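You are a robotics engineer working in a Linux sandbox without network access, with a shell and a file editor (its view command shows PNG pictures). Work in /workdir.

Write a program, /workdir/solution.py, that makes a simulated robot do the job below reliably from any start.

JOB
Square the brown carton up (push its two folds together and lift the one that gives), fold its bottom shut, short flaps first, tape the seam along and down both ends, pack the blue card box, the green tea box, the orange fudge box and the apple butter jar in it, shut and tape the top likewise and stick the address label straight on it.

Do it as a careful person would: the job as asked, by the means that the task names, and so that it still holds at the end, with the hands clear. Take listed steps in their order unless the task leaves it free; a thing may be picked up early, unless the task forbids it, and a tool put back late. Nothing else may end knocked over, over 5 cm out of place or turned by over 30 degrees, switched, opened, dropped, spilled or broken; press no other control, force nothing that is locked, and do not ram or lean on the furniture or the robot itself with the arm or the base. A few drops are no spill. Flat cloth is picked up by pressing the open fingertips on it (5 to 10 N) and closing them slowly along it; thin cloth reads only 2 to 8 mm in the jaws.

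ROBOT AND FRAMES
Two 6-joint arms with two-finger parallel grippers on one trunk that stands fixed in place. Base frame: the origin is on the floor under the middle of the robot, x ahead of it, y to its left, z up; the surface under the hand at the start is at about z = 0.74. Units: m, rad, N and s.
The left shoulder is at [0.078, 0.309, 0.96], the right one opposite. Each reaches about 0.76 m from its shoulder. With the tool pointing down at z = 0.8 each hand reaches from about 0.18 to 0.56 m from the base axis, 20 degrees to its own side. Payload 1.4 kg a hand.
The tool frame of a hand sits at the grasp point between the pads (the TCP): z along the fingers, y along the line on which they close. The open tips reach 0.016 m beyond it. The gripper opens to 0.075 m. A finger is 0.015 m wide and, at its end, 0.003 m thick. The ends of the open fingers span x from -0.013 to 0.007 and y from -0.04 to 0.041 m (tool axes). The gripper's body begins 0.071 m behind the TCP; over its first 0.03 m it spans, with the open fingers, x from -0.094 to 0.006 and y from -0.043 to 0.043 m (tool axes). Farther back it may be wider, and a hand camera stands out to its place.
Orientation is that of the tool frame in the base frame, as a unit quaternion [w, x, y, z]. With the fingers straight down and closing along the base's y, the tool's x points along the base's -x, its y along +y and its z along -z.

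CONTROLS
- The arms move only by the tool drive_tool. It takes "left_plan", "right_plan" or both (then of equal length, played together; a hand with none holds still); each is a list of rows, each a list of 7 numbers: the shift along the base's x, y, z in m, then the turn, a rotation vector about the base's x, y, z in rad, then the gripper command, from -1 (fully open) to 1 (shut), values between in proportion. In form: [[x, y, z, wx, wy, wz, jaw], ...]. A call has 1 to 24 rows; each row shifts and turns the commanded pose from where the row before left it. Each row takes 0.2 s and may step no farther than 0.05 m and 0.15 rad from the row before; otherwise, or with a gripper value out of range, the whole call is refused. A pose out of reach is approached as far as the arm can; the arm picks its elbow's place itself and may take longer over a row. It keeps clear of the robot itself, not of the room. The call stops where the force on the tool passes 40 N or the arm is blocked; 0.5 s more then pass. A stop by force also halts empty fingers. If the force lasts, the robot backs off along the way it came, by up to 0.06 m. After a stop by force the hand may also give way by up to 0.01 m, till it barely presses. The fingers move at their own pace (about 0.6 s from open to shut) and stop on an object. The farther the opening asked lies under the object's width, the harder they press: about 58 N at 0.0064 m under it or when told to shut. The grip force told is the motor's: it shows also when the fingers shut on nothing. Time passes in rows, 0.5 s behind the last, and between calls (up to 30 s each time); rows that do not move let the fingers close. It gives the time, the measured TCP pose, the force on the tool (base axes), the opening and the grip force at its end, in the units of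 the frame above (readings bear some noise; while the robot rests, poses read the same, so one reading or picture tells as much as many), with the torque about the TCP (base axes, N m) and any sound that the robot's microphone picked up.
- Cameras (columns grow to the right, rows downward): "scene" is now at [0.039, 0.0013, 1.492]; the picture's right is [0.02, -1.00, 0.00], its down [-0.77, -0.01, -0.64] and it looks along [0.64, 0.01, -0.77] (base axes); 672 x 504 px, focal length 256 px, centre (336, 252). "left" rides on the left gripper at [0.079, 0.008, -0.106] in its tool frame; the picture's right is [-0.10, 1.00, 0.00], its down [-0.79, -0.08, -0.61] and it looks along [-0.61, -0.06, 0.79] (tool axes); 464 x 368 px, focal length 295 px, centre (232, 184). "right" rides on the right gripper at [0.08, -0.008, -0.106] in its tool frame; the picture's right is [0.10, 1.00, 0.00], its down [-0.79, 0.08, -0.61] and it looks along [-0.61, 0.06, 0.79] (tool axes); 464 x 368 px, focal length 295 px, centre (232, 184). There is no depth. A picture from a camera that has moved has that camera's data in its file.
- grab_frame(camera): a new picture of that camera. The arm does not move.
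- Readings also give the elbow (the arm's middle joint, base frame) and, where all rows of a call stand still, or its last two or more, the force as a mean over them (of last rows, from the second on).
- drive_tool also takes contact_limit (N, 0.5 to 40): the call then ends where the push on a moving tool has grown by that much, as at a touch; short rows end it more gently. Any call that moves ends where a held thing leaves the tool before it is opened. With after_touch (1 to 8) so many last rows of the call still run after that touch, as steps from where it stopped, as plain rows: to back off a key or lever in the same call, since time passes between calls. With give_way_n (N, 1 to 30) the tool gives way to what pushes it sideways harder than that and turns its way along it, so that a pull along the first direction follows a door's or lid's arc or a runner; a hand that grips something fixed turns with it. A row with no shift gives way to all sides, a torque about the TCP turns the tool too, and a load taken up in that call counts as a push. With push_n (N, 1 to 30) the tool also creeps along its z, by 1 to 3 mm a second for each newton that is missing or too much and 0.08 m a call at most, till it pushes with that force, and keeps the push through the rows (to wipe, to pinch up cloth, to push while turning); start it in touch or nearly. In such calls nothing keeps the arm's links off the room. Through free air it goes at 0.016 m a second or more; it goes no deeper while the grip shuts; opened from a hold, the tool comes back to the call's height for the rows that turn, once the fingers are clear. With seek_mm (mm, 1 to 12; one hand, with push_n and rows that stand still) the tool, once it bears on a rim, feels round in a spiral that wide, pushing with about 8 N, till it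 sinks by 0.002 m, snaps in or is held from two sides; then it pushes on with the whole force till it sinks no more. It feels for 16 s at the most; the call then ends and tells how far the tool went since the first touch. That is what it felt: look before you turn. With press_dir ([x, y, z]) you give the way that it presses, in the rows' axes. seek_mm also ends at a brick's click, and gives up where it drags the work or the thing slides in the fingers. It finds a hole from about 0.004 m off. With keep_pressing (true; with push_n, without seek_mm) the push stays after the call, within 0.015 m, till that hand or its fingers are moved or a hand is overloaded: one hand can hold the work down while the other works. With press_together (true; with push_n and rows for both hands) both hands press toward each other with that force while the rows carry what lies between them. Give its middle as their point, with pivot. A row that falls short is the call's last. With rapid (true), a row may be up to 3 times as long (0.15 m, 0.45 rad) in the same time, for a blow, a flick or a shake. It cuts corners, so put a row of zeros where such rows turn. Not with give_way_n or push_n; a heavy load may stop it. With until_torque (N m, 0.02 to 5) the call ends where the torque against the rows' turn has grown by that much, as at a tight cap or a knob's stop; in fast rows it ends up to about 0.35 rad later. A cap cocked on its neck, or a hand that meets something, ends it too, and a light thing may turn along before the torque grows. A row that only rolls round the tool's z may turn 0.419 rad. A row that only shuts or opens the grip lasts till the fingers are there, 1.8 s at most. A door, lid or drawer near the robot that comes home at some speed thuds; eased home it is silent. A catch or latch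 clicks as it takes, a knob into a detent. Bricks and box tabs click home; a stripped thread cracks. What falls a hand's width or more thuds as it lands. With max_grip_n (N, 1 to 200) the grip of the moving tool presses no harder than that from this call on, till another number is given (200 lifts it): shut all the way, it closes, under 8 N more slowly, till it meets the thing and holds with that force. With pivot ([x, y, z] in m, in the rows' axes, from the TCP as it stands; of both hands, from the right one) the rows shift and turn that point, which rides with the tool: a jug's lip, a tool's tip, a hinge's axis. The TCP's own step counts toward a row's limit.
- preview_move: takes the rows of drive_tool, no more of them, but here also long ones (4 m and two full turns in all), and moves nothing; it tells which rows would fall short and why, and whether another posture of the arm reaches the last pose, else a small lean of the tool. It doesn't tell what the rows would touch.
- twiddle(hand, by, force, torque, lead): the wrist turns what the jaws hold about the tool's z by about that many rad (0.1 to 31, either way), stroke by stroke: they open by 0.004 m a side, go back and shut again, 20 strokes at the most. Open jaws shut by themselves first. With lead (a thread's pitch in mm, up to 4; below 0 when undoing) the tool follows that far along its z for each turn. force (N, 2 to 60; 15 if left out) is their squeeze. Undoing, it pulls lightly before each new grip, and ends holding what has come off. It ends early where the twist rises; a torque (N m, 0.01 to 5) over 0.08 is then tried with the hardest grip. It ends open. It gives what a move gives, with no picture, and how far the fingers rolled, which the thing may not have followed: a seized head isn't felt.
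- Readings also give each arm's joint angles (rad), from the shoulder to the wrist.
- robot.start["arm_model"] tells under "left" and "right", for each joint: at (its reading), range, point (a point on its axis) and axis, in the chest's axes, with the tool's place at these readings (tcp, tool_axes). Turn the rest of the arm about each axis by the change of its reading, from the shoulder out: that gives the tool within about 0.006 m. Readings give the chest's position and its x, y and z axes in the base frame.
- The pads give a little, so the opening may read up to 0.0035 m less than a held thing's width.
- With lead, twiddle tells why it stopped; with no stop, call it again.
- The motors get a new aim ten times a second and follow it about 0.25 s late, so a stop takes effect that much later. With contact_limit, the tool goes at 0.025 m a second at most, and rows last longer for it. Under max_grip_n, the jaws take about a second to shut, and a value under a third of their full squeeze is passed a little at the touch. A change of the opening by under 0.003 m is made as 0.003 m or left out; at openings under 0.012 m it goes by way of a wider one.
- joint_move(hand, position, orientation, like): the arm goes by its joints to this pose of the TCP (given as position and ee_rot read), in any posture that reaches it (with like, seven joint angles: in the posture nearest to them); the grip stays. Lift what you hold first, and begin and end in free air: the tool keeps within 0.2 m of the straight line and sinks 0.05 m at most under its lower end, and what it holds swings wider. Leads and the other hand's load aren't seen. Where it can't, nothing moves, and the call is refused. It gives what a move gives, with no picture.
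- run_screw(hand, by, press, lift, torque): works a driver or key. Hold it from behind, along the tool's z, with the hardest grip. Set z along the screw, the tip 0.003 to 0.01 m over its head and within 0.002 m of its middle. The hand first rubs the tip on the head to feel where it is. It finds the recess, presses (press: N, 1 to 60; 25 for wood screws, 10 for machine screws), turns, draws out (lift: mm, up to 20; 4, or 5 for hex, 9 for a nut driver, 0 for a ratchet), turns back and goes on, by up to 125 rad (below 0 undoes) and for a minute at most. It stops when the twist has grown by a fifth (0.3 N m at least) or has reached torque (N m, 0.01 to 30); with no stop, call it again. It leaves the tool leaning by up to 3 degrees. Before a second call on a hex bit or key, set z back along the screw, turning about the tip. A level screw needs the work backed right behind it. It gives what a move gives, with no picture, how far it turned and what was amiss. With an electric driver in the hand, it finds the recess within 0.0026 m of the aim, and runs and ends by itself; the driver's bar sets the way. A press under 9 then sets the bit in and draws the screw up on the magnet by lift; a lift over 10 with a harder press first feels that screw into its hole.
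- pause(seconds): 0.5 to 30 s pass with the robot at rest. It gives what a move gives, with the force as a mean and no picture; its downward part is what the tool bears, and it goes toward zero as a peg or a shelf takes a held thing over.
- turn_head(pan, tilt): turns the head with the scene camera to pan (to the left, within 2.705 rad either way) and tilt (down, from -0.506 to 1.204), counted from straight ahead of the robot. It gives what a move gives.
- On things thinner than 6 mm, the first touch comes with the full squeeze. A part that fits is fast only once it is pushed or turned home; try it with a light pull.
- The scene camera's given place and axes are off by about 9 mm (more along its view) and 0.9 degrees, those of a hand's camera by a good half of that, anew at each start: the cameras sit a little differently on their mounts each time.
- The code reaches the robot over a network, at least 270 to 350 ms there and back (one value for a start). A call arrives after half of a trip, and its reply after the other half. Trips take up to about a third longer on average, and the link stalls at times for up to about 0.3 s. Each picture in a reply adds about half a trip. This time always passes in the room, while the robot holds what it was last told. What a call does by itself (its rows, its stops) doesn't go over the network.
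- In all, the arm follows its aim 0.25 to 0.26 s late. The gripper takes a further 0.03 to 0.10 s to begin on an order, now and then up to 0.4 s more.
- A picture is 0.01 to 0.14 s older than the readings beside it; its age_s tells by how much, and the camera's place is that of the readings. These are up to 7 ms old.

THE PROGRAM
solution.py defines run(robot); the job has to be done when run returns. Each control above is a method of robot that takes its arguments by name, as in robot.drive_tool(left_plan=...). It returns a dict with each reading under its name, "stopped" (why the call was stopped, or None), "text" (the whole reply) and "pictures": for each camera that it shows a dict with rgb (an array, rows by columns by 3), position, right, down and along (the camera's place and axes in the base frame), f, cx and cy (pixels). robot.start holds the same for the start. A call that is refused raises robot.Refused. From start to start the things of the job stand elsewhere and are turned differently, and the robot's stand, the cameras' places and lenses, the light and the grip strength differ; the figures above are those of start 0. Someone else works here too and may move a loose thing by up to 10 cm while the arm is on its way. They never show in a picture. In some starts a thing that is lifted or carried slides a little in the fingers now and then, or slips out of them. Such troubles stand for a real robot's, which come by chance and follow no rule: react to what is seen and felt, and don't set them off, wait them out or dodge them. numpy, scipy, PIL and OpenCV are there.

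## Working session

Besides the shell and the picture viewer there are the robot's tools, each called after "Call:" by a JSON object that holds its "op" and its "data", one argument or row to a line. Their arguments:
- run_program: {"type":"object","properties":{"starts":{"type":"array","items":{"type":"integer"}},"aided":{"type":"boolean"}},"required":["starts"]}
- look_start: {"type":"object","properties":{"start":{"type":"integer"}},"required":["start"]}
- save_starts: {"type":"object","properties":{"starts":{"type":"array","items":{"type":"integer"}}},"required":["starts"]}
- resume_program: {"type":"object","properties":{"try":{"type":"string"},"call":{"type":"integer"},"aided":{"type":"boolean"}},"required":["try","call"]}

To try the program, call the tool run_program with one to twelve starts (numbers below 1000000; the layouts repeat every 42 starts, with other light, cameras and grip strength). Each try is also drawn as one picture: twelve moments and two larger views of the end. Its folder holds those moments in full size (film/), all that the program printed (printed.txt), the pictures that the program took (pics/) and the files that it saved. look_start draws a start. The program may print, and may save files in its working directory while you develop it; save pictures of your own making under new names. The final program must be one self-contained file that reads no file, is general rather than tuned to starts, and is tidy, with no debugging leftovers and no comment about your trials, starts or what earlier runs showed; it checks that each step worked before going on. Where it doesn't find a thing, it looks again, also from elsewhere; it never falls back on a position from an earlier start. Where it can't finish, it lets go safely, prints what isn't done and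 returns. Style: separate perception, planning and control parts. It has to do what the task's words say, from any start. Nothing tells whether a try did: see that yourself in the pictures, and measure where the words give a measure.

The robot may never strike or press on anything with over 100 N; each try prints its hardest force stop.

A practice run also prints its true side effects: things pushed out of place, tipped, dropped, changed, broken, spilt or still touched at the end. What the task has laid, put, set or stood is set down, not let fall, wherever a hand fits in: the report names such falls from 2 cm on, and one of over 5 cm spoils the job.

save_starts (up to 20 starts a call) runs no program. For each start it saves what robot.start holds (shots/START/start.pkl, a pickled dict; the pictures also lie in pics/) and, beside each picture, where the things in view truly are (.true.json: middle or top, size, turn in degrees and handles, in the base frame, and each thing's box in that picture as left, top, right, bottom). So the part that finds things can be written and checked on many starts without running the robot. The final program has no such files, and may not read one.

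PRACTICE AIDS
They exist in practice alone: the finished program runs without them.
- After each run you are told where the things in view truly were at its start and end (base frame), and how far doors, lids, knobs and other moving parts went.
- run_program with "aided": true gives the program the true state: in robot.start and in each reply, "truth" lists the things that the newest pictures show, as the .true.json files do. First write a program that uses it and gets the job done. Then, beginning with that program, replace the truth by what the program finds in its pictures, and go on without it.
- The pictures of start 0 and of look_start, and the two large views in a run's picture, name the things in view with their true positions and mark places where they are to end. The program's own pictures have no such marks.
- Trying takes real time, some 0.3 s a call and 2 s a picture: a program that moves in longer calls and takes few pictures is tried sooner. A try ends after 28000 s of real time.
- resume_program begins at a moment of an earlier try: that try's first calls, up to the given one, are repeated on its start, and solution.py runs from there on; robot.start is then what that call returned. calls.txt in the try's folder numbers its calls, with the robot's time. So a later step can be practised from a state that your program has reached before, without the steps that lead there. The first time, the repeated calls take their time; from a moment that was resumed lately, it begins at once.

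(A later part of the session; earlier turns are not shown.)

Call:
{"op": "run_program", "data": {
  "starts": [11],
  "aided": true
}}

```text
start 11: the program ran to its end; ended at 45 s after 28 calls; force stops 0; side effects: care carton back bottom is still touched; picture: runs/017_start11/film.png
truly, at the start (base frame, m): blue card box middle [0.27, 0.08, 0.75], turned 3.0 degrees; brown carton inside top [0.325, -0.12, 0.823], turned -90.0 degrees; green tea box middle [0.304, 0.257, 0.759], turned 120.0 degrees; orange fudge box middle [0.46, 0.26, 0.755], turned 13.0 degrees; apple butter jar middle [0.487, 0.031, 0.764], turned 107.0 degrees; address label middle [0.515, 0.14, 0.815], turned -90.0 degrees; brown carton left bottom flap middle [0.283, -0.09, 0.748], turned to 0.0 degrees (shut 90.0, open 0.0); brown carton front bottom flap middle [0.279, -0.12, 0.742], turned to 0.0 degrees (shut 90.0, open 0.0); brown carton left wall middle [0.37, -0.09, 0.748], turned to 2.0 degrees (shut 90.0, open 0.0); brown carton left top flap middle [0.457, -0.09, 0.748], turned to 0.0 degrees (shut 90.0, open 0.0); brown carton back bottom flap middle [0.279, -0.28, 0.751], turned to 0.0 degrees (shut 90.0, open 0.0); brown carton front top flap middle [0.461, -0.12, 0.742], turned to 0.0 degrees (shut 90.0, open 0.0); brown carton back wall middle [0.37, -0.28, 0.751], turned to 178.0 degrees (shut 90.0, open 0.0); brown carton back top flap middle [0.461, -0.28, 0.751], turned to 0.0 degrees (shut 90.0, open 0.0); label feeder middle [0.541, 0.14, 0.777], turned -90.0 degrees; leaflet middle [0.709, -0.22, 0.873], turned -90.0 degrees
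truly, at the end (base frame, m): blue card box middle [0.27, 0.08, 0.75], turned 3.0 degrees; brown carton inside top [0.363, -0.113, 0.824], turned -89.0 degrees; green tea box middle [0.304, 0.257, 0.759], turned 120.0 degrees; orange fudge box middle [0.46, 0.26, 0.755], turned 13.0 degrees; apple butter jar middle [0.487, 0.031, 0.764], turned 107.0 degrees; address label middle [0.515, 0.14, 0.815], turned -90.0 degrees; brown carton back bottom flap middle [0.318, -0.273, 0.751], turned to 0.9 degrees (shut 90.0, open 0.0); brown carton front bottom flap middle [0.316, -0.113, 0.743], turned to 1.0 degrees (shut 90.0, open 0.0); brown carton right bottom flap middle [0.323, -0.303, 0.745], turned to -0.4 degrees (shut 90.0, open 0.0); red tape gun middle [0.384, -0.536, 0.769], turned 10.0 degrees; brown carton right wall middle [0.41, -0.303, 0.745], turned to 2.0 degrees (shut 90.0, open 0.0); brown carton left bottom flap middle [0.32, -0.083, 0.749], turned to -0.8 degrees (shut 90.0, open 0.0); brown carton back wall middle [0.41, -0.272, 0.752], turned to 178.0 degrees (shut 90.0, open 0.0); brown carton left wall middle [0.407, -0.082, 0.749], turned to 2.0 degrees (shut 90.0, open 0.0); brown carton back top flap middle [0.501, -0.271, 0.752], turned to -0.4 degrees (shut 90.0, open 0.0); brown carton front top flap middle [0.499, -0.111, 0.742], turned to 0.5 degrees (shut 90.0, open 0.0)
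truly, parts that move: brown carton left bottom flap turns from 90 (shut) to 0 (open) degrees: 0 at the start, -0.9 to 0 on the way, -0.8 at the end; brown carton front bottom flap turns from 90 (shut) to 0 (open) degrees: 0 at the start, 0 to 1.3 on the way, 1 at the end; brown carton left wall turns from 90 (shut) to 0 (open) degrees: 2 at the start, 2 to 2 on the way, 2 at the end; brown carton left top flap turns from 90 (shut) to 0 (open) degrees: 0 at the start, -0.1 to 0 on the way, -0.1 at the end; brown carton back bottom flap turns from 90 (shut) to 0 (open) degrees: 0 at the start, -1.6 to 3 on the way, 0.9 at the end; brown carton front top flap turns from 90 (shut) to 0 (open) degrees: 0 at the start, 0 to 0.5 on the way, 0.5 at the end; brown carton back wall turns from 90 (shut) to 0 (open) degrees: 178 at the start, 178 to 178 on the way, 178 at the end; brown carton back top flap turns from 90 (shut) to 0 (open) degrees: 0 at the start, -0.4 to 0 on the way, -0.4 at the end
4s l tip [320 -29 859] err [ 0  1 -1] 0.6deg F [-2  5  0] g0.0
4s r tip [ 370 -329  798] err [ 0  1 -2] 0.5deg F [-4  0  0] g0.0
5s r tip [ 373 -220  782] err [3 0 2] 0.4deg F [-5 -2  2] g0.0
7s r tip [ 371 -221  752] err [3 2 7] 0.8deg F [ 0 -1  4] g0.0
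9s r tip [ 411 -219  752] err [-14   3   6] 3.0deg F [-4  1  6] g0.0
   T bw=178 lw=2 None None None
0.408
11s r tip [ 410 -218  788] err [ 0  2 -2] 0.4deg F [ 4  0 -3] g0.0
12s r tip [ 451 -359  790] err [1 1 0] 0.4deg F [-8  3  0] g0.0
14s r tip [ 442 -361  746] err [ 5  1 10] 1.0deg F [ 4 -1  6] g0.0
  STOP left hand out of reach, approached as far as the arm can: row 6 (row 6: the arm would meet the other arm; short by 0.018 m and 0.0 rad)
16s l tip [ 270 -230  806] err [ 8 20  6] 0.3deg F [-2  8  0] g0.0
18s l tip [ 264 -256  746] err [-1 -5  5] 0.9deg F [  3 -11   0] g0.0
21s l tip [ 283 -252  745] err [-15  -5  -3] 1.3deg F [-4 13  2] g0.0
   T bw=178 lw=2 None None None
23s l tip [ 282 -249  757] err [-11  -1 -12] 1.5deg F [-3  9  0] g0.0
   T bbf=-1 bw=178 lw=2 None None None
25s l tip [ 299 -254  780] err [-4 -4  0] 0.7deg F [ 1 -5  0] g0.0
   T bbf=-1 bw=178 lw=2 None None None
28s l tip [ 321 -253  803] err [-5 -3  0] 0.6deg F [-1  3  1] g0.0
   T bbf=-1 bw=178 lw=2 None None None
31s l tip [ 288 -202  763] err [-4 -2 -7] 0.6deg F [ 2 -4 -1] g0.0
31s r tip [ 420 -359  798] err [ 0  1 -2] 0.3deg F [ 6 -1 -2] g0.0
   T bbf=-1 bw=178 lw=2 None None None
33s l tip [ 287 -196  752] err [  9 -28  50] 6.7deg F [-4  7 14] g0.0
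33s r tip [ 378 -406  788] err [ 0  4 -2] 0.2deg F [ 2 -1  0] g0.0
35s r tip [ 379 -403  740] err [1 0 1] 0.5deg F [0 0 2] g0.0
   T bw=178 lw=2 None None None
38s r tip [ 377 -387  739] err [  3 -11  -2] 2.3deg F [ 3 -4 -2] g0.0
40s r tip [ 377 -385  763] err [  3 -12  -8] 2.9deg F [ 1 -3 -4] g0.0
   T bbf=3 bw=178 fbf=1 lw=2 None None None
44s r tip [ 378 -417  769] err [ 0  3 -1] 0.4deg F [ 2 -1 -1] g0.0
   T bw=178 fbf=1 lw=2 None None None
```

```bash
cd /workdir; python3 hm.py 017 2 1 0 1 2 6
```

```text
(no output)
```

View /workdir/v/a.png

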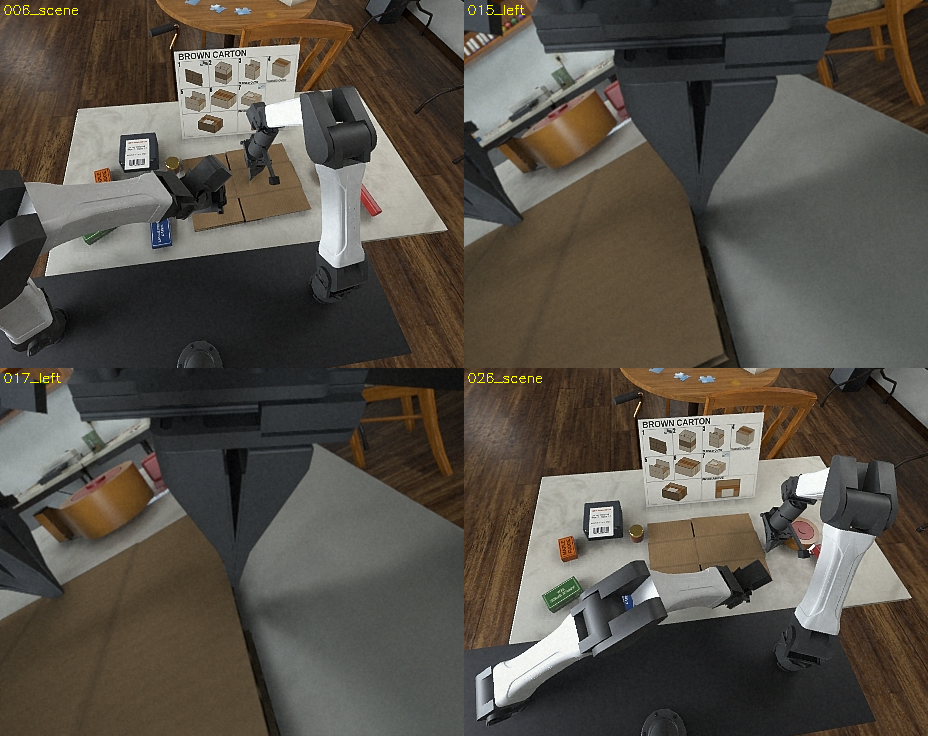

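```bash
cd /workdir; python3 - <<'E'
import cv2,numpy as np
ims=[cv2.imread(f'runs/017_start11/pics/{n}_left.png')[::-1,::-1][170:368,170:320] for n in('015','017')]
im=np.hstack(ims).astype(np.float32); im=255*(np.clip(im/140,0,1))**0.7
cv2.imwrite('v/a.png',cv2.resize(im.astype(np.uint8),None,fx=4,fy=4,interpolation=cv2.INTER_CUBIC))
E
```

```text
(no output)
```

View /workdir/v/a.png

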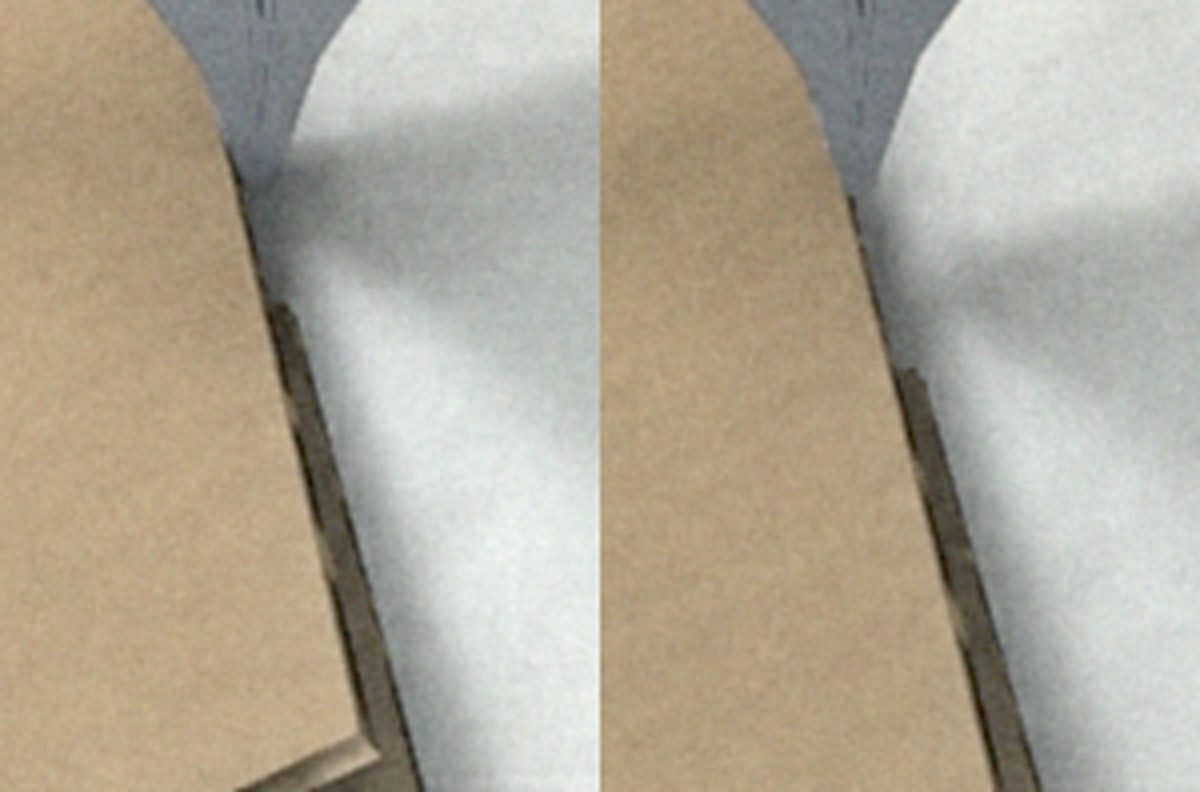

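```bash
cd /workdir; cat > e.py <<'E'
def run(robot):
    b=Bot(robot)
    RR=Rx(22)@DOWN; RL=Ry(-12)@Rz(-90)@Ry(-15)@DOWN
    b.go2(T([.32,.0,.86],RL,1),T([.37,-.33,.80],RR,1))
    b.go(Rr,*T([.37,-.22,.78],RR),quiet=1)
    b.go(Rr,*b.ff(Rr,T([.37,-.22,.752],RR),[0,0,-4]),step=0.01,quiet=1)
    b.go(Rr,*b.ff(Rr,T([.42,-.22,.752],RR),[2,0,-4]),step=0.01,quiet=1); b.pic('scene')
    x,y,_=b.truth['brown carton back wall']['centre']; print(x,y); y+=.28
    b.go(Rr,*T([.42,-.22,.79],RR),quiet=1); e=x-.131
    b.go2(T([e-.015,y-.155,.79],RL),T([e+.025,y-.405,.79],RR))
    b.go2(b.ff(L,T([e-.015,y-.155,.74],RL),[0,0,-4]),b.ff(Rr,T([e+.025,y-.405,.74],RR),[0,0,-3]),step=0.01)
    z=b.tip(L)[2]
    t=T([e-.012,y-.155,z+.008],RL); b.go(L,*T([e-.012,y-.155,z+.012],RL),step=0.004); b.pic(L)
    b.go(L,*T([e+.012,y-.155,z+.008],RL),step=0.003); b.pic(L)
    p=b.tip(L)
    b.go(L,*b.ff(L,T([p[0],p[1],z+.003],RL),[1,0,-14]),step=0.004); b.pic(L); b.tr()
    e=b.truth['brown carton front bottom flap']['centre'][0]-.04; print(e)
    b.go(Rr,*T([e+.02,y-.40,.742],RR),step=0.004)
    for th in (2,8,16,30):
        a=np.radians(th)
        b.go(Rr,*b.ff(Rr,T([e+.02,y-.23-.157*np.cos(a),.737+.16*np.sin(a)],RR),[0,5,1]),step=0.004); b.pic(L); b.tr()
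    b.pic('scene')
    b.go(Rr,*T(b.tip(Rr)+[0,-.04,0],RR),step=0.006)
    b.pic('scene');b.tr()
E
./mk.sh e.py; python3 dry.py 11
```

```text
dry ok 16 calls 24 scall 6 b.go2(T([e-.015,y-.155,.79],RL),T([e+.025,y-.405,.79],RR)) {'left platform': (array([ 0.221, -0.151,  0.805]), np.float64(-0.005)), 'right platform': (array([ 0.264, -0.411,  0.805]), np.float64(0.002))}
call 7 b.go2(b.ff(L,T([e-.015,y-.155,.74],RL),[0,0,-4]),b.ff(Rr,T([e+.025,y-. {'left platform': (array([ 0.215, -0.139,  0.741]), np.float64(-0.01)), 'right platform': (array([ 0.266, -0.414,  0.75 ]), np.float64(-0.002))}
call 8 t=T([e-.012,y-.155,z+.008],RL); b.go(L,*T([e-.012,y-.155,z+.012],RL),s {'left platform': (array([ 0.224, -0.151,  0.752]), np.float64(-0.004))}
call 9 b.go(L,*T([e+.012,y-.155,z+.008],RL),step=0.003); b.pic(L) {'left platform': (array([ 0.24 , -0.151,  0.75 ]), np.float64(0.012))}
call 10 b.go(L,*b.ff(L,T([p[0],p[1],z+.003],RL),[1,0,-14]),step=0.004); b.pic( {'left platform': (array([ 0.229, -0.106,  0.696]), np.float64(0.01))}
call 11 b.go(Rr,*T([e+.02,y-.40,.742],RR),step=0.004) {'right platform': (array([ 0.259, -0.406,  0.757]), np.float64(-0.008))}
call 12 b.go(Rr,*b.ff(Rr,T([e+.02,y-.23-.157*np.cos(a),.737+.16*np.sin(a)],RR) {'right platform': (array([ 0.248, -0.367,  0.766]), np.float64(-0.016))}
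call 13 b.go(Rr,*b.ff(Rr,T([e+.02,y-.23-.157*np.cos(a),.737+.16*np.sin(a)],RR) {'right platform': (array([ 0.248, -0.366,  0.783]), np.float64(-0.015))}
call 14 b.go(Rr,*b.ff(Rr,T([e+.02,y-.23-.157*np.cos(a),.737+.16*np.sin(a)],RR) {'right platform': (array([ 0.249, -0.362,  0.804]), np.float64(-0.008))}
call 15 b.go(Rr,*b.ff(Rr,T([e+.02,y-.23-.157*np.cos(a),.737+.16*np.sin(a)],RR) {'right platform': (array([ 0.25 , -0.355,  0.822]), np.float64(0.009))}
```

Call:
{"op": "run_program", "data": {
  "starts": [11],
  "aided": true
}}

```text
start 11: the program ran to its end; ended at 42 s after 26 calls; force stops 1, the hardest at 75 N; side effects: care carton left bottom is still touched; picture: runs/018_start11/film.png
truly, at the start (base frame, m): blue card box middle [0.27, 0.08, 0.75], turned 3.0 degrees; brown carton inside top [0.325, -0.12, 0.823], turned -90.0 degrees; green tea box middle [0.304, 0.257, 0.759], turned 120.0 degrees; orange fudge box middle [0.46, 0.26, 0.755], turned 13.0 degrees; apple butter jar middle [0.487, 0.031, 0.764], turned 107.0 degrees; address label middle [0.515, 0.14, 0.815], turned -90.0 degrees; brown carton left bottom flap middle [0.283, -0.09, 0.748], turned to 0.0 degrees (shut 90.0, open 0.0); brown carton front bottom flap middle [0.279, -0.12, 0.742], turned to 0.0 degrees (shut 90.0, open 0.0); brown carton left wall middle [0.37, -0.09, 0.748], turned to 2.0 degrees (shut 90.0, open 0.0); brown carton left top flap middle [0.457, -0.09, 0.748], turned to 0.0 degrees (shut 90.0, open 0.0); brown carton back bottom flap middle [0.279, -0.28, 0.751], turned to 0.0 degrees (shut 90.0, open 0.0); brown carton front top flap middle [0.461, -0.12, 0.742], turned to 0.0 degrees (shut 90.0, open 0.0); brown carton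 back wall middle [0.37, -0.28, 0.751], turned to 178.0 degrees (shut 90.0, open 0.0); brown carton back top flap middle [0.461, -0.28, 0.751], turned to 0.0 degrees (shut 90.0, open 0.0); label feeder middle [0.541, 0.14, 0.777], turned -90.0 degrees; leaflet middle [0.709, -0.22, 0.873], turned -90.0 degrees
truly, at the end (base frame, m): brown carton middle [0.406, -0.107, 0.742], turned -84.0 degrees; green tea box middle [0.304, 0.257, 0.759], turned 120.0 degrees; orange fudge box middle [0.46, 0.26, 0.755], turned 13.0 degrees; apple butter jar middle [0.487, 0.034, 0.764], turned 107.0 degrees; address label middle [0.515, 0.14, 0.815], turned -90.0 degrees; brown carton front bottom flap middle [0.316, -0.117, 0.742], turned to -0.0 degrees (shut 90.0, open 0.0); brown carton left bottom flap middle [0.316, -0.086, 0.748], turned to 0.4 degrees (shut 90.0, open 0.0); brown carton right bottom flap middle [0.34, -0.305, 0.745], turned to 0.4 degrees (shut 90.0, open 0.0); brown carton back bottom flap middle [0.333, -0.276, 0.751], turned to -0.3 degrees (shut 90.0, open 0.0); brown carton left wall middle [0.403, -0.077, 0.748], turned to 2.0 degrees (shut 90.0, open 0.0); brown carton back wall middle [0.423, -0.266, 0.751], turned to 178.0 degrees (shut 90.0, open 0.0); red tape gun middle [0.384, -0.536, 0.769], turned 10.0 degrees; brown carton front top flap middle [0.497, -0.097, 0.742], turned to 1.0 degrees (shut 90.0, open 0.0); brown carton left top flap middle [0.49, -0.068, 0.749], turned to -0.9 degrees (shut 90.0, open 0.0); brown carton back top flap middle [0.514, -0.256, 0.751], turned to 0.1 degrees (shut 90.0, open 0.0); label feeder middle [0.541, 0.14, 0.777], turned -90.0 degrees
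truly, parts that move: brown carton left bottom flap turns from 90 (shut) to 0 (open) degrees: 0 at the start, 0 to 8.3 on the way, 0.4 at the end; brown carton front bottom flap turns from 90 (shut) to 0 (open) degrees: 0 at the start, -8.2 to 0 on the way, -0 at the end; brown carton left wall turns from 90 (shut) to 0 (open) degrees: 2 at the start, 2 to 2 on the way, 2 at the end; brown carton left top flap turns from 90 (shut) to 0 (open) degrees: 0 at the start, -1.5 to 0 on the way, -0.9 at the end; brown carton back bottom flap turns from 90 (shut) to 0 (open) degrees: 0 at the start, -8.7 to 0 on the way, -0.3 at the end; brown carton front top flap turns from 90 (shut) to 0 (open) degrees: 0 at the start, 0 to 2 on the way, 1 at the end; brown carton back wall turns from 90 (shut) to 0 (open) degrees: 178 at the start, 178 to 178 on the way, 178 at the end; brown carton back top flap turns from 90 (shut) to 0 (open) degrees: 0 at the start, -0.1 to 0.1 on the way, 0.1 at the end
4s l tip [318   0 859] err [-2  0 -1] 0.7deg F [-4  6  0] g0.0
4s r tip [ 370 -330  799] err [ 0  0 -1] 0.5deg F [ 4 -2 -2] g0.0
0.419 -0.277
13s l tip [ 274 -152  791] err [1 0 1] 0.3deg F [-3  6  0] g0.0
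13s r tip [ 313 -402  789] err [ 0  0 -1] 0.3deg F [ 2 -1 -1] g0.0
15s l tip [ 269 -144  743] err [ 3 -4 18] 1.1deg F [0 0 7] g0.0
15s r tip [ 316 -405  738] err [1 0 3] 0.5deg F [1 0 3] g0.0
18s l tip [ 274 -151  752] err [-2  1 -3] 0.5deg F [-3  5  1] g0.0
21s l tip [ 299 -154  755] err [-1 -2  4] 0.3deg F [-1  2  1] g0.0
26s l tip [ 297 -153  752] err [ 20 -42  58] 10.3deg F [-1 -1 19] g0.0
   T bw=178 lw=2 None None None
0.275
28s r tip [ 305 -403  740] err [10 -6 -2] 2.6deg F [ 2 -2 -2] g0.0
31s r tip [ 305 -399  741] err [ 20 -39  -9] 10.3deg F [ 0 -9  0] g0.0
   T bw=178 lw=2 None None None
34s r tip [ 306 -397  750] err [ 20 -38 -17] 10.8deg F [ 1 -7 -5] g0.0
   T bbf=-5 bw=178 fbf=-1 lbf=1 lw=2 None None None
36s r tip [ 309 -393  767] err [ 22 -39 -22] 11.1deg F [ 2 -7 -8] g0.0
   T bbf=-8 bw=178 fbf=-7 ftf=1 lbf=7 ltf=-1 lw=2 [0.407, -0.112, 0.746] -85.0 3
40s r tip [ 317 -387  800] err [ 28 -46 -24] 13.2deg F [  0  -9 -10] g0.0
   T bbf=-8 bw=178 fbf=-8 ftf=2 lbf=8 ltf=-1 lw=2 [0.409, -0.108, 0.756] -83.0 6
  STOP stopped in row 2 (left hand): the force on the tool passed its limit at 75 N (the readings are from after the stop); the commanded pose is now the measured one
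42s r tip [ 310 -381  803] err [-7 47  4] 4.9deg F [0 0 0] g0.0
   T bw=178 ftf=1 lw=2 [0.406, -0.107, 0.742] -84.0 0
```

```bash
cd /workdir
cat > e.py <<'E'
def run(robot):
    b=Bot(robot); rng=np.random.default_rng(0)
    b.go2(T([.36,.2,.9],DOWN,1),T([.36,-.2,.9],DOWN,1))
    for i in range(70):
        s=[.05,.01,.004][i%3]
        t={}
        for h,sg in((L,1),(Rr,-1)):
            p,R=b.cmd[h]
            if i%9==0: p=V(.38,.2*sg,.92)+rng.uniform(-1,1,3)*[.08,.08,.04]; R=Ry(rng.uniform(-40,0))@Rx(rng.uniform(-20,20))@Rz(rng.uniform(-40,40))@DOWN
            else: p=p+rng.normal(size=3)*s*.4; R=rotv(rng.normal(size=3)*s*2)@R
            t[h]=(p,R,1)
        n=max(len(b.path(h,[t[h]])) for h in ARM)
        b.rows({h:b.path(h,[t[h]],n=n) for h in ARM})
        if i%10==5: b.note(robot.pause(seconds=1)); b.calls.append((dict(b.cmd),{k:v for k,v in b.r.items() if k not in('pictures','text')}))
    b.pic('scene')
E
./mk.sh e.py; python3 dry.py 11
```

```text
dry ok 71 calls 30 scall 26 b.rows({h:b.path(h,[t[h]],n=n) for h in ARM}) {'right platform': (array([ 0.296, -0.111,  0.87 ]), np.float64(0.008))}
call 27 b.rows({h:b.path(h,[t[h]],n=n) for h in ARM}) {'right platform': (array([ 0.295, -0.114,  0.87 ]), np.float64(0.007))}
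call 28 b.rows({h:b.path(h,[t[h]],n=n) for h in ARM}) {'right platform': (array([ 0.294, -0.113,  0.871]), np.float64(0.006))}
call 68 b.rows({h:b.path(h,[t[h]],n=n) for h in ARM}) {'left platform': (array([0.307, 0.222, 0.898]), np.float64(0.009))}
call 69 b.rows({h:b.path(h,[t[h]],n=n) for h in ARM}) {'left platform': (array([0.306, 0.219, 0.898]), np.float64(0.006))}
call 70 b.rows({h:b.path(h,[t[h]],n=n) for h in ARM}) {'left platform': (array([0.306, 0.218, 0.899]), np.float64(0.009))}
call 71 b.rows({h:b.path(h,[t[h]],n=n) for h in ARM}) {'left platform': (array([0.305, 0.207, 0.903]), np.float64(0.006))}
```

Call:
{"op": "run_program", "data": {
  "starts": [11],
  "aided": true
}}

```text
start 11: the program ran to its end; ended at 104 s after 79 calls; force stops 0; side effects: none; picture: runs/019_start11/film.png
truly, at the start (base frame, m): blue card box middle [0.27, 0.08, 0.75], turned 3.0 degrees; brown carton inside top [0.325, -0.12, 0.823], turned -90.0 degrees; green tea box middle [0.304, 0.257, 0.759], turned 120.0 degrees; orange fudge box middle [0.46, 0.26, 0.755], turned 13.0 degrees; apple butter jar middle [0.487, 0.031, 0.764], turned 107.0 degrees; address label middle [0.515, 0.14, 0.815], turned -90.0 degrees; brown carton left bottom flap middle [0.283, -0.09, 0.748], turned to 0.0 degrees (shut 90.0, open 0.0); brown carton front bottom flap middle [0.279, -0.12, 0.742], turned to 0.0 degrees (shut 90.0, open 0.0); brown carton left wall middle [0.37, -0.09, 0.748], turned to 2.0 degrees (shut 90.0, open 0.0); brown carton left top flap middle [0.457, -0.09, 0.748], turned to 0.0 degrees (shut 90.0, open 0.0); brown carton back bottom flap middle [0.279, -0.28, 0.751], turned to 0.0 degrees (shut 90.0, open 0.0); brown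 carton front top flap middle [0.461, -0.12, 0.742], turned to 0.0 degrees (shut 90.0, open 0.0); brown carton back wall middle [0.37, -0.28, 0.751], turned to 178.0 degrees (shut 90.0, open 0.0); brown carton back top flap middle [0.461, -0.28, 0.751], turned to 0.0 degrees (shut 90.0, open 0.0); label feeder middle [0.541, 0.14, 0.777], turned -90.0 degrees; leaflet middle [0.709, -0.22, 0.873], turned -90.0 degrees
truly, at the end (base frame, m): brown carton middle [0.37, -0.12, 0.742], turned -90.0 degrees; blue card box middle [0.27, 0.08, 0.75], turned 3.0 degrees; brown carton inside top [0.325, -0.12, 0.823], turned -90.0 degrees; green tea box middle [0.304, 0.257, 0.759], turned 120.0 degrees; orange fudge box middle [0.46, 0.26, 0.755], turned 13.0 degrees; apple butter jar middle [0.487, 0.031, 0.764], turned 107.0 degrees; address label middle [0.515, 0.14, 0.815], turned -90.0 degrees; brown carton front bottom flap middle [0.279, -0.12, 0.742], turned to 0.0 degrees (shut 90.0, open 0.0); brown carton left bottom flap middle [0.283, -0.09, 0.748], turned to 0.0 degrees (shut 90.0, open 0.0); brown carton left wall middle [0.37, -0.09, 0.748], turned to 2.0 degrees (shut 90.0, open 0.0); brown carton back bottom flap middle [0.279, -0.28, 0.751], turned to 0.0 degrees (shut 90.0, open 0.0); brown carton back wall middle [0.37, -0.28, 0.751], turned to 178.0 degrees (shut 90.0, open 0.0); brown carton left top flap middle [0.457, -0.09, 0.748], turned to 0.0 degrees (shut 90.0, open 0.0); brown carton front top flap middle [0.461, -0.12, 0.742], turned to 0.0 degrees (shut 90.0, open 0.0); brown carton back top flap middle [0.461, -0.28, 0.751], turned to 0.0 degrees (shut 90.0, open 0.0); label feeder middle [0.541, 0.14, 0.777], turned -90.0 degrees
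truly, parts that move: brown carton left bottom flap turns from 90 (shut) to 0 (open) degrees: 0 at the start, 0 to 0 on the way, 0 at the end; brown carton front bottom flap turns from 90 (shut) to 0 (open) degrees: 0 at the start, 0 to 0 on the way, 0 at the end; brown carton left wall turns from 90 (shut) to 0 (open) degrees: 2 at the start, 2 to 2 on the way, 2 at the end; brown carton left top flap turns from 90 (shut) to 0 (open) degrees: 0 at the start, 0 to 0 on the way, 0 at the end; brown carton back bottom flap turns from 90 (shut) to 0 (open) degrees: 0 at the start, 0 to 0 on the way, 0 at the end; brown carton front top flap turns from 90 (shut) to 0 (open) degrees: 0 at the start, 0 to 0 on the way, 0 at the end; brown carton back wall turns from 90 (shut) to 0 (open) degrees: 178 at the start, 178 to 178 on the way, 178 at the end; brown carton back top flap turns from 90 (shut) to 0 (open) degrees: 0 at the start, 0 to 0 on the way, 0 at the end
2s l tip [358 200 899] err [-2  0 -1] 0.3deg F [-5  2  0] g0.0
2s r tip [ 359 -199  901] err [-1  1  0] 0.4deg F [-2 -1  0] g0.0
```

```bash
cd /workdir; cat > fr.py <<'E'
from lib import *
import matplotlib; matplotlib.use('Agg'); import matplotlib.pyplot as P
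C=pickle.load(open('runs/019_start11/calls.pkl','rb'))
f,ax=P.subplots(2,6,figsize=(15,6))
for k,h in enumerate(ARM):
    Q=np.array([np.array(r[h+'_joint angles'])[J] for c,r in C]); Qc=np.array([ARM[h].ik(*c[h],q)[0] for (c,r),q in zip(C,Q)])
    E=Qc-Q; D=np.diff(Qc,axis=0)
    for j in range(6):
        ax[k,j].plot(np.clip(D[:,j],-.06,.06),E[1:,j],'.'); ax[k,j].grid()
    print(h,[np.round(Q[i]-Q[i-1],4) for i in range(1,len(C)) if np.abs(Qc[i]-Qc[i-1]).max()<1e-3][:3])
P.tight_layout();P.savefig('v/a.png',dpi=80)
E
python3 fr.py
```

```text
Traceback (most recent call last):
  File "/workdir/fr.py", line 2, in <module>
    import matplotlib; matplotlib.use('Agg'); import matplotlib.pyplot as P
    ^^^^^^^^^^^^^^^^^
ModuleNotFoundError: No module named 'matplotlib'
```

View /workdir/v/a.png

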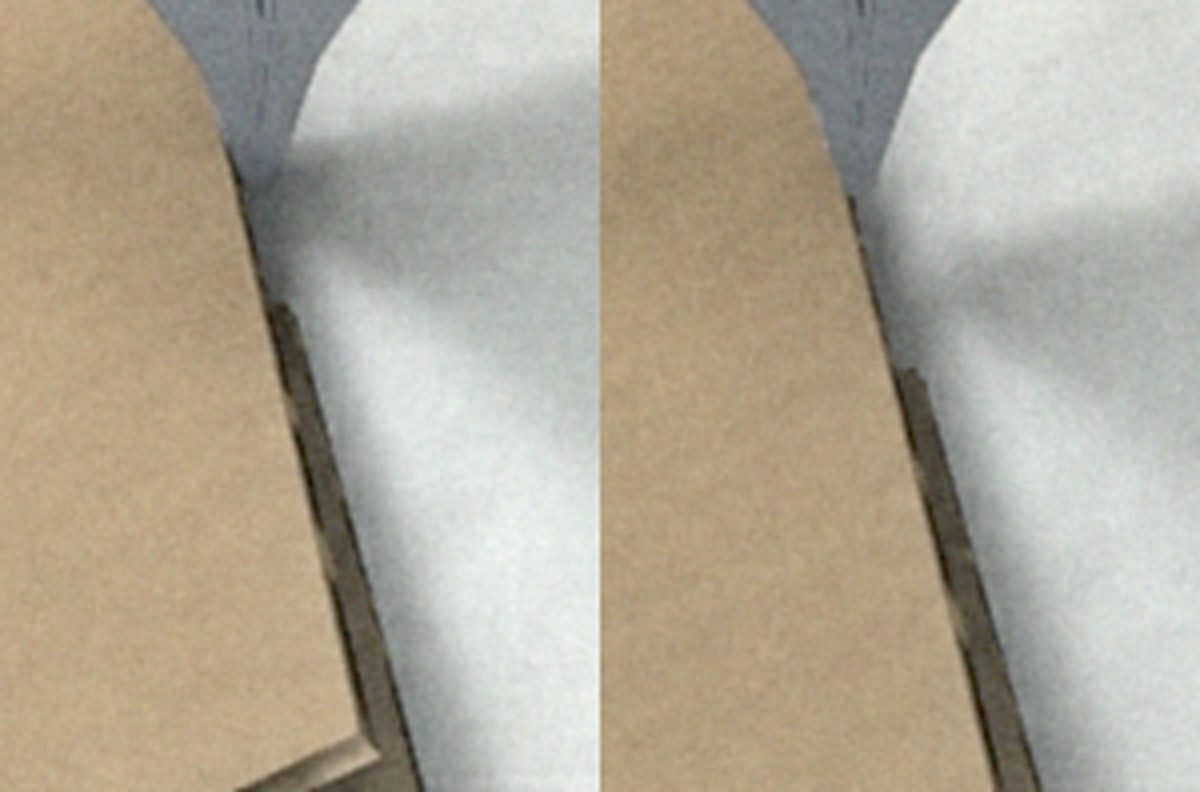

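```bash
cd /workdir; cat > fr.py <<'E'
from lib import *
C=pickle.load(open('runs/019_start11/calls.pkl','rb'))
im=np.full((400,1200,3),255,np.uint8)
for k,h in enumerate(ARM):
    Q=np.array([np.array(r[h+'_joint angles'])[J] for c,r in C]); Qc=np.array([ARM[h].ik(*c[h],q)[0] for (c,r),q in zip(C,Q)])
    E=Qc-Q; D=np.diff(Qc,axis=0)
    for j in range(6):
        cx,cy=100+200*j,100+200*k
        cv2.line(im,(cx-95,cy),(cx+95,cy),0); cv2.line(im,(cx,cy-95),(cx,cy+95),0)
        for s in(-1,1): cv2.line(im,(cx-95,cy+60*s),(cx+95,cy+60*s),(200,200,200))
        for d,e in zip(D[:,j],E[1:,j]): cv2.circle(im,(int(cx+np.clip(d,-.06,.06)*1500),int(cy-e*6000)),2,(0,0,255),-1)
    print(h,[np.round(Q[i]-Q[i-1],4) for i in range(1,len(C)) if np.abs(Qc[i]-Qc[i-1]).max()<1e-3][:3])
    print(np.round([np.median(np.abs(E[1:,j][np.abs(D[:,j])>.02])) for j in range(6)],4))
cv2.imwrite('v/a.png',im)
E
python3 fr.py
```

```text
left [array([0., 0., 0., 0., 0., 0.]), array([0.002, 0.   , 0.   , 0.   , 0.   , 0.002]), array([0.   , 0.   , 0.   , 0.   , 0.002, 0.   ])]
[0.0025 0.0057 0.0071 0.0054 0.0042 0.0038]
right [array([0., 0., 0., 0., 0., 0.]), array([ 0.002,  0.   ,  0.   , -0.002,  0.   , -0.002]), array([ 0.   , -0.003,  0.001,  0.   ,  0.   ,  0.   ])]
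[0.0036 0.0045 0.0049 0.0038 0.0028 0.0039]
```

View /workdir/v/a.png

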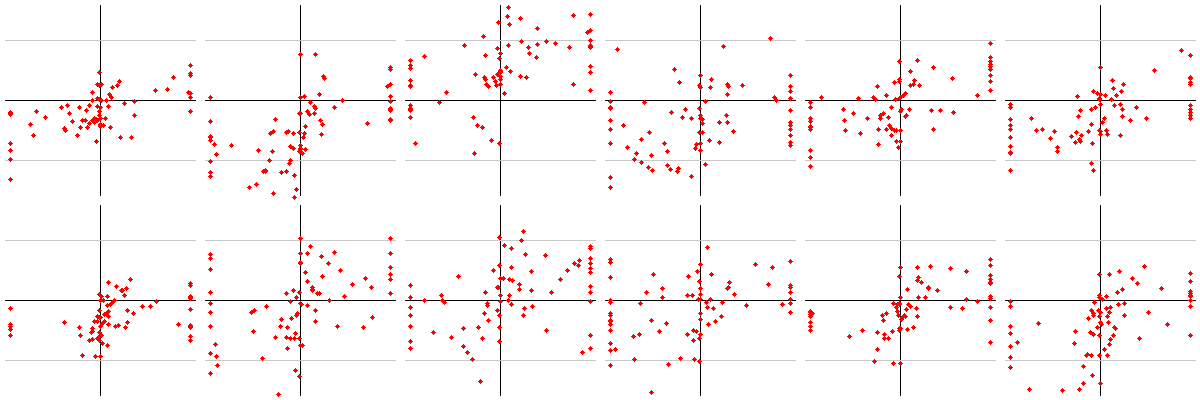

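```bash
cd /workdir; cat > e.py <<'E'
def fine(b,h,t,tol=0.0012,n=8,w=V(1,1,1)):
    b.go(h,*t,step=0.004,quiet=1)
    for i in range(n):
        e=(t[0]+t[1]@TIP-b.tip(h))*w
        if np.abs(e).max()<tol: break
        b.go(h,b.cmd[h][0]+0.7*e,step=0.002,quiet=1)
    print(i,end=' ');b.show(h,t)
def run(robot):
    b=Bot(robot)
    RR=Rx(22)@DOWN; RL=Ry(-25)@Rz(-90)@Ry(-10)@DOWN
    b.go2(T([.32,.0,.86],RL,1),T([.37,-.33,.80],RR,1))
    b.go(Rr,*T([.37,-.22,.78],RR),quiet=1)
    b.go(Rr,*b.ff(Rr,T([.37,-.22,.752],RR),[0,0,-4]),step=0.01,quiet=1)
    b.go(Rr,*b.ff(Rr,T([.425,-.22,.752],RR),[2,0,-4]),step=0.01,quiet=1); b.pic('scene')
    x,y,_=b.truth['brown carton back wall']['centre']; print(x,y); y+=.28
    b.go(Rr,*T([.425,-.22,.79],RR),quiet=1); e=x-.131
    b.go2(T([e-.015,y-.15,.79],RL),T([e+.025,y-.405,.79],RR))
    b.go2(b.ff(L,T([e-.015,y-.15,.74],RL),[0,0,-4]),b.ff(Rr,T([e+.025,y-.405,.74],RR),[0,0,-3]),step=0.01)
    z=b.tip(L)[2]
    fine(b,L,T([e-.008,y-.15,z+.006],RL),w=V(.3,.3,1))
    for i in range(4):
        b.go(L,b.cmd[L][0]+[.005,0,.6*(z+.006-b.tip(L)[2])],step=0.002)
    b.pic(L)
    p=b.tip(L)
    b.go(L,*b.ff(L,T([p[0],p[1],z+.003],RL),[1,0,-10]),step=0.004); b.pic(L); b.tr()
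    e=b.truth['brown carton front bottom flap']['centre'][0]-.04; print(e)
    b.go(Rr,*T([e+.02,y-.40,.742],RR),step=0.004)
    for th in (2,8,16,30):
        a=np.radians(th)
        b.go(Rr,*b.ff(Rr,T([e+.02,y-.235-.157*np.cos(a),.737+.16*np.sin(a)],RR),[0,4,0]),step=0.004); b.pic(L); b.tr(); b.show(L)
    b.pic('scene')
    b.go(Rr,*b.ff(Rr,T([e+.02,y-.40,.745],RR),[0,0,0]),step=0.004)
    b.pic('scene');b.tr()
E
./mk.sh e.py; python3 dry.py 11 2>/dev/null
```

```text
dry ok 19 calls 26 s
```

Call:
{"op": "run_program", "data": {
  "starts": [11],
  "aided": true
}}

```text
start 11: the program ran to its end; ended at 49 s after 30 calls; force stops 0; side effects: care carton front bottom is still touched; picture: runs/020_start11/film.png
truly, at the start (base frame, m): blue card box middle [0.27, 0.08, 0.75], turned 3.0 degrees; brown carton inside top [0.325, -0.12, 0.823], turned -90.0 degrees; green tea box middle [0.304, 0.257, 0.759], turned 120.0 degrees; orange fudge box middle [0.46, 0.26, 0.755], turned 13.0 degrees; apple butter jar middle [0.487, 0.031, 0.764], turned 107.0 degrees; address label middle [0.515, 0.14, 0.815], turned -90.0 degrees; brown carton left bottom flap middle [0.283, -0.09, 0.748], turned to 0.0 degrees (shut 90.0, open 0.0); brown carton front bottom flap middle [0.279, -0.12, 0.742], turned to 0.0 degrees (shut 90.0, open 0.0); brown carton left wall middle [0.37, -0.09, 0.748], turned to 2.0 degrees (shut 90.0, open 0.0); brown carton left top flap middle [0.457, -0.09, 0.748], turned to 0.0 degrees (shut 90.0, open 0.0); brown carton back bottom flap middle [0.279, -0.28, 0.751], turned to 0.0 degrees (shut 90.0, open 0.0); brown carton front top flap middle [0.461, -0.12, 0.742], turned to 0.0 degrees (shut 90.0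, open 0.0); brown carton back wall middle [0.37, -0.28, 0.751], turned to 178.0 degrees (shut 90.0, open 0.0); brown carton back top flap middle [0.461, -0.28, 0.751], turned to 0.0 degrees (shut 90.0, open 0.0); label feeder middle [0.541, 0.14, 0.777], turned -90.0 degrees; leaflet middle [0.709, -0.22, 0.873], turned -90.0 degrees
truly, at the end (base frame, m): blue card box middle [0.27, 0.08, 0.75], turned 3.0 degrees; brown carton inside top [0.386, -0.116, 0.824], turned -88.0 degrees; green tea box middle [0.304, 0.257, 0.759], turned 120.0 degrees; orange fudge box middle [0.46, 0.26, 0.755], turned 13.0 degrees; apple butter jar middle [0.487, 0.031, 0.764], turned 107.0 degrees; address label middle [0.515, 0.14, 0.815], turned -90.0 degrees; brown carton front bottom flap middle [0.339, -0.118, 0.742], turned to -0.0 degrees (shut 90.0, open 0.0); brown carton left bottom flap middle [0.342, -0.087, 0.756], turned to 0.3 degrees (shut 90.0, open 0.0); brown carton right bottom flap middle [0.351, -0.307, 0.753], turned to 1.3 degrees (shut 90.0, open 0.0); brown carton back bottom flap middle [0.346, -0.277, 0.768], turned to -1.3 degrees (shut 90.0, open 0.0); brown carton left wall middle [0.429, -0.084, 0.756], turned to 7.7 degrees (shut 90.0, open 0.0); brown carton right wall middle [0.438, -0.304, 0.753], turned to 7.7 degrees (shut 90.0, open 0.0); red tape gun middle [0.384, -0.536, 0.769], turned 10.0 degrees; brown carton back wall middle [0.437, -0.273, 0.767], turned to 172.3 degrees (shut 90.0, open 0.0); brown carton right top flap middle [0.526, -0.3, 0.753], turned to -0.0 degrees (shut 90.0, open 0.0); brown carton left top flap middle [0.517, -0.08, 0.756], turned to 0.0 degrees (shut 90.0, open 0.0)
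truly, parts that move: brown carton left bottom flap turns from 90 (shut) to 0 (open) degrees: 0 at the start, 0 to 0.3 on the way, 0.3 at the end; brown carton front bottom flap turns from 90 (shut) to 0 (open) degrees: 0 at the start, -0.2 to 0 on the way, -0 at the end; brown carton left wall turns from 90 (shut) to 0 (open) degrees: 2 at the start, 2 to 27.8 on the way, 7.7 at the end; brown carton left top flap turns from 90 (shut) to 0 (open) degrees: 0 at the start, 0 to 0 on the way, 0 at the end; brown carton back bottom flap turns from 90 (shut) to 0 (open) degrees: 0 at the start, -1.7 to 0 on the way, -1.3 at the end; brown carton front top flap turns from 90 (shut) to 0 (open) degrees: 0 at the start, 0 to 0.1 on the way, 0.1 at the end; brown carton back wall turns from 90 (shut) to 0 (open) degrees: 178 at the start, 152.2 to 178 on the way, 172.3 at the end; brown carton back top flap turns from 90 (shut) to 0 (open) degrees: 0 at the start, 0 to 0 on the way, 0 at the end
4s l tip [319   0 859] err [-1  0 -1] 0.2deg F [-2  5  1] g0.0
4s r tip [ 369 -330  800] err [-1  0  0] 0.3deg F [-4  0  0] g0.0
0.427 -0.276
13s l tip [ 283 -146  791] err [2 0 1] 0.2deg F [-2  8  1] g0.0
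13s r tip [ 321 -402  788] err [ 0 -1 -2] 0.3deg F [1 0 0] g0.0
15s l tip [ 277 -139  743] err [ 4 -4 19] 1.4deg F [-1  0  6] g0.0
15s r tip [ 323 -405  738] err [ 1 -1  3] 0.3deg F [-1  1  4] g0.0
2 20s l tip [ 287 -145  747] err [-1  1 -1] 0.4deg F [ 0  1 -1] g0.0
21s l tip [ 292 -146  750] err [-2  1 -3] 0.1deg F [0 2 0] g0.0
22s l tip [ 296 -145  751] err [-2  1 -1] 0.2deg F [-2  1 -1] g0.0
24s l tip [ 302 -146  751] err [-1  1  1] 0.2deg F [-1  3  2] g0.0
25s l tip [ 307 -146  749] err [-1  0  1] 0.2deg F [-2  3  1] g0.0
29s l tip [ 305 -145  744] err [ 16 -25  38] 6.7deg F [-1  1 10] g0.0
   T bw=178 lw=2 None None None
0.29900000000000004
31s r tip [ 317 -397  740] err [-2 -1 -2] 0.5deg F [1 0 0] g0.0
34s r tip [ 318 -392  741] err [  7 -23  -6] 5.6deg F [ 0 -5  1] g0.0
   T bw=178 lw=2 None None None
34s l tip [ 306 -143  744]  F [-1  0 10] g0.0
36s r tip [ 319 -391  755] err [  7 -23  -9] 5.8deg F [ 0 -6 -2] g0.0
   T bw=173 lw=6 [0.431, -0.115, 0.742] -88.0 0
36s l tip [ 306 -142  744]  F [-2  0 10] g0.0
39s r tip [ 320 -386  777] err [  7 -23  -9] 5.5deg F [ 1 -5 -2] g0.0
   T bbf=-1 bw=166 lw=13 rbf=1 rw=13 [0.431, -0.115, 0.742] -88.0 0
39s l tip [ 306 -142  744]  F [-1  0 10] g0.0
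42s r tip [ 320 -372  814] err [  6 -22  -8] 5.4deg F [ 3 -6 -2] g0.0
   T bbf=-1 bw=152 lw=27 rbf=3 rw=27 [0.431, -0.115, 0.742] -88.0 0
42s l tip [ 306 -142  744]  F [-1  0 11] g0.0
48s r tip [ 317 -396  746] err [-2  0  1] 0.5deg F [-4  2  1] g0.0
   T bbf=-1 bw=172 lw=7 rbf=1 rw=7 [0.431, -0.115, 0.742] -88.0 0
```

```bash
cd /workdir
cp e.py e_pin.py; cat > lay.py <<'E'
import json,glob,numpy as np,cv2
S=300; W,H=330,250; im=np.full((H*7,W*6,3),255,np.uint8)
for n in range(42):
    T={t['name']:t for f in glob.glob(f'shots/{n}/pics/*.true.json') for t in json.load(open(f))['things']}
    ox,oy=W*(n%6),H*(n//6)
    P=lambda x,y:(int(ox+(0.38-y)*S),int(oy+(0.9-x)*S))
    def rect(c,sz,yaw,col,f=1):
        a=np.radians(yaw);u=np.array([np.cos(a),np.sin(a)]);v=np.array([-u[1],u[0]])
        pts=np.array([P(*(np.array(c[:2])+u*i*sz[0]/2+v*j*sz[1]/2)) for i,j in((1,1),(1,-1),(-1,-1),(-1,1))])
        cv2.fillPoly(im,[pts],col) if f else cv2.polylines(im,[pts],True,col)
    rect((.1,-.1),(.12,.9),0,(200,200,200))
    for k,col in(('blue card box',(255,0,0)),('green tea box',(0,160,0)),('orange fudge box',(0,120,255)),('apple butter jar',(0,200,200)),('label feeder',(60,60,60)),('leaflet',(200,160,160)),('red tape gun',(0,0,255))):
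        if k in T: rect(T[k]['centre'],T[k]['size'],T[k]['yaw'],col)
    I=T['brown carton inside']; a=np.radians(I['yaw']);u=np.array([np.cos(a),np.sin(a)]);v=np.array([-u[1],u[0]])
    rect(np.array(I['top'][:2])+v*.045+u*.08,(.38,.262),I['yaw'],(80,120,160))
    rect((.40,-.2),(.262,.38),0,(0,0,0),0)
    cv2.putText(im,str(n),(ox+3,oy+14),0,.5,0); cv2.rectangle(im,(ox,oy),(ox+W,oy+H),0)
cv2.imwrite('v/a.png',cv2.resize(im,None,fx=.75,fy=.75,interpolation=cv2.INTER_AREA))
E
python3 lay.py
```

```text
(no output)
```

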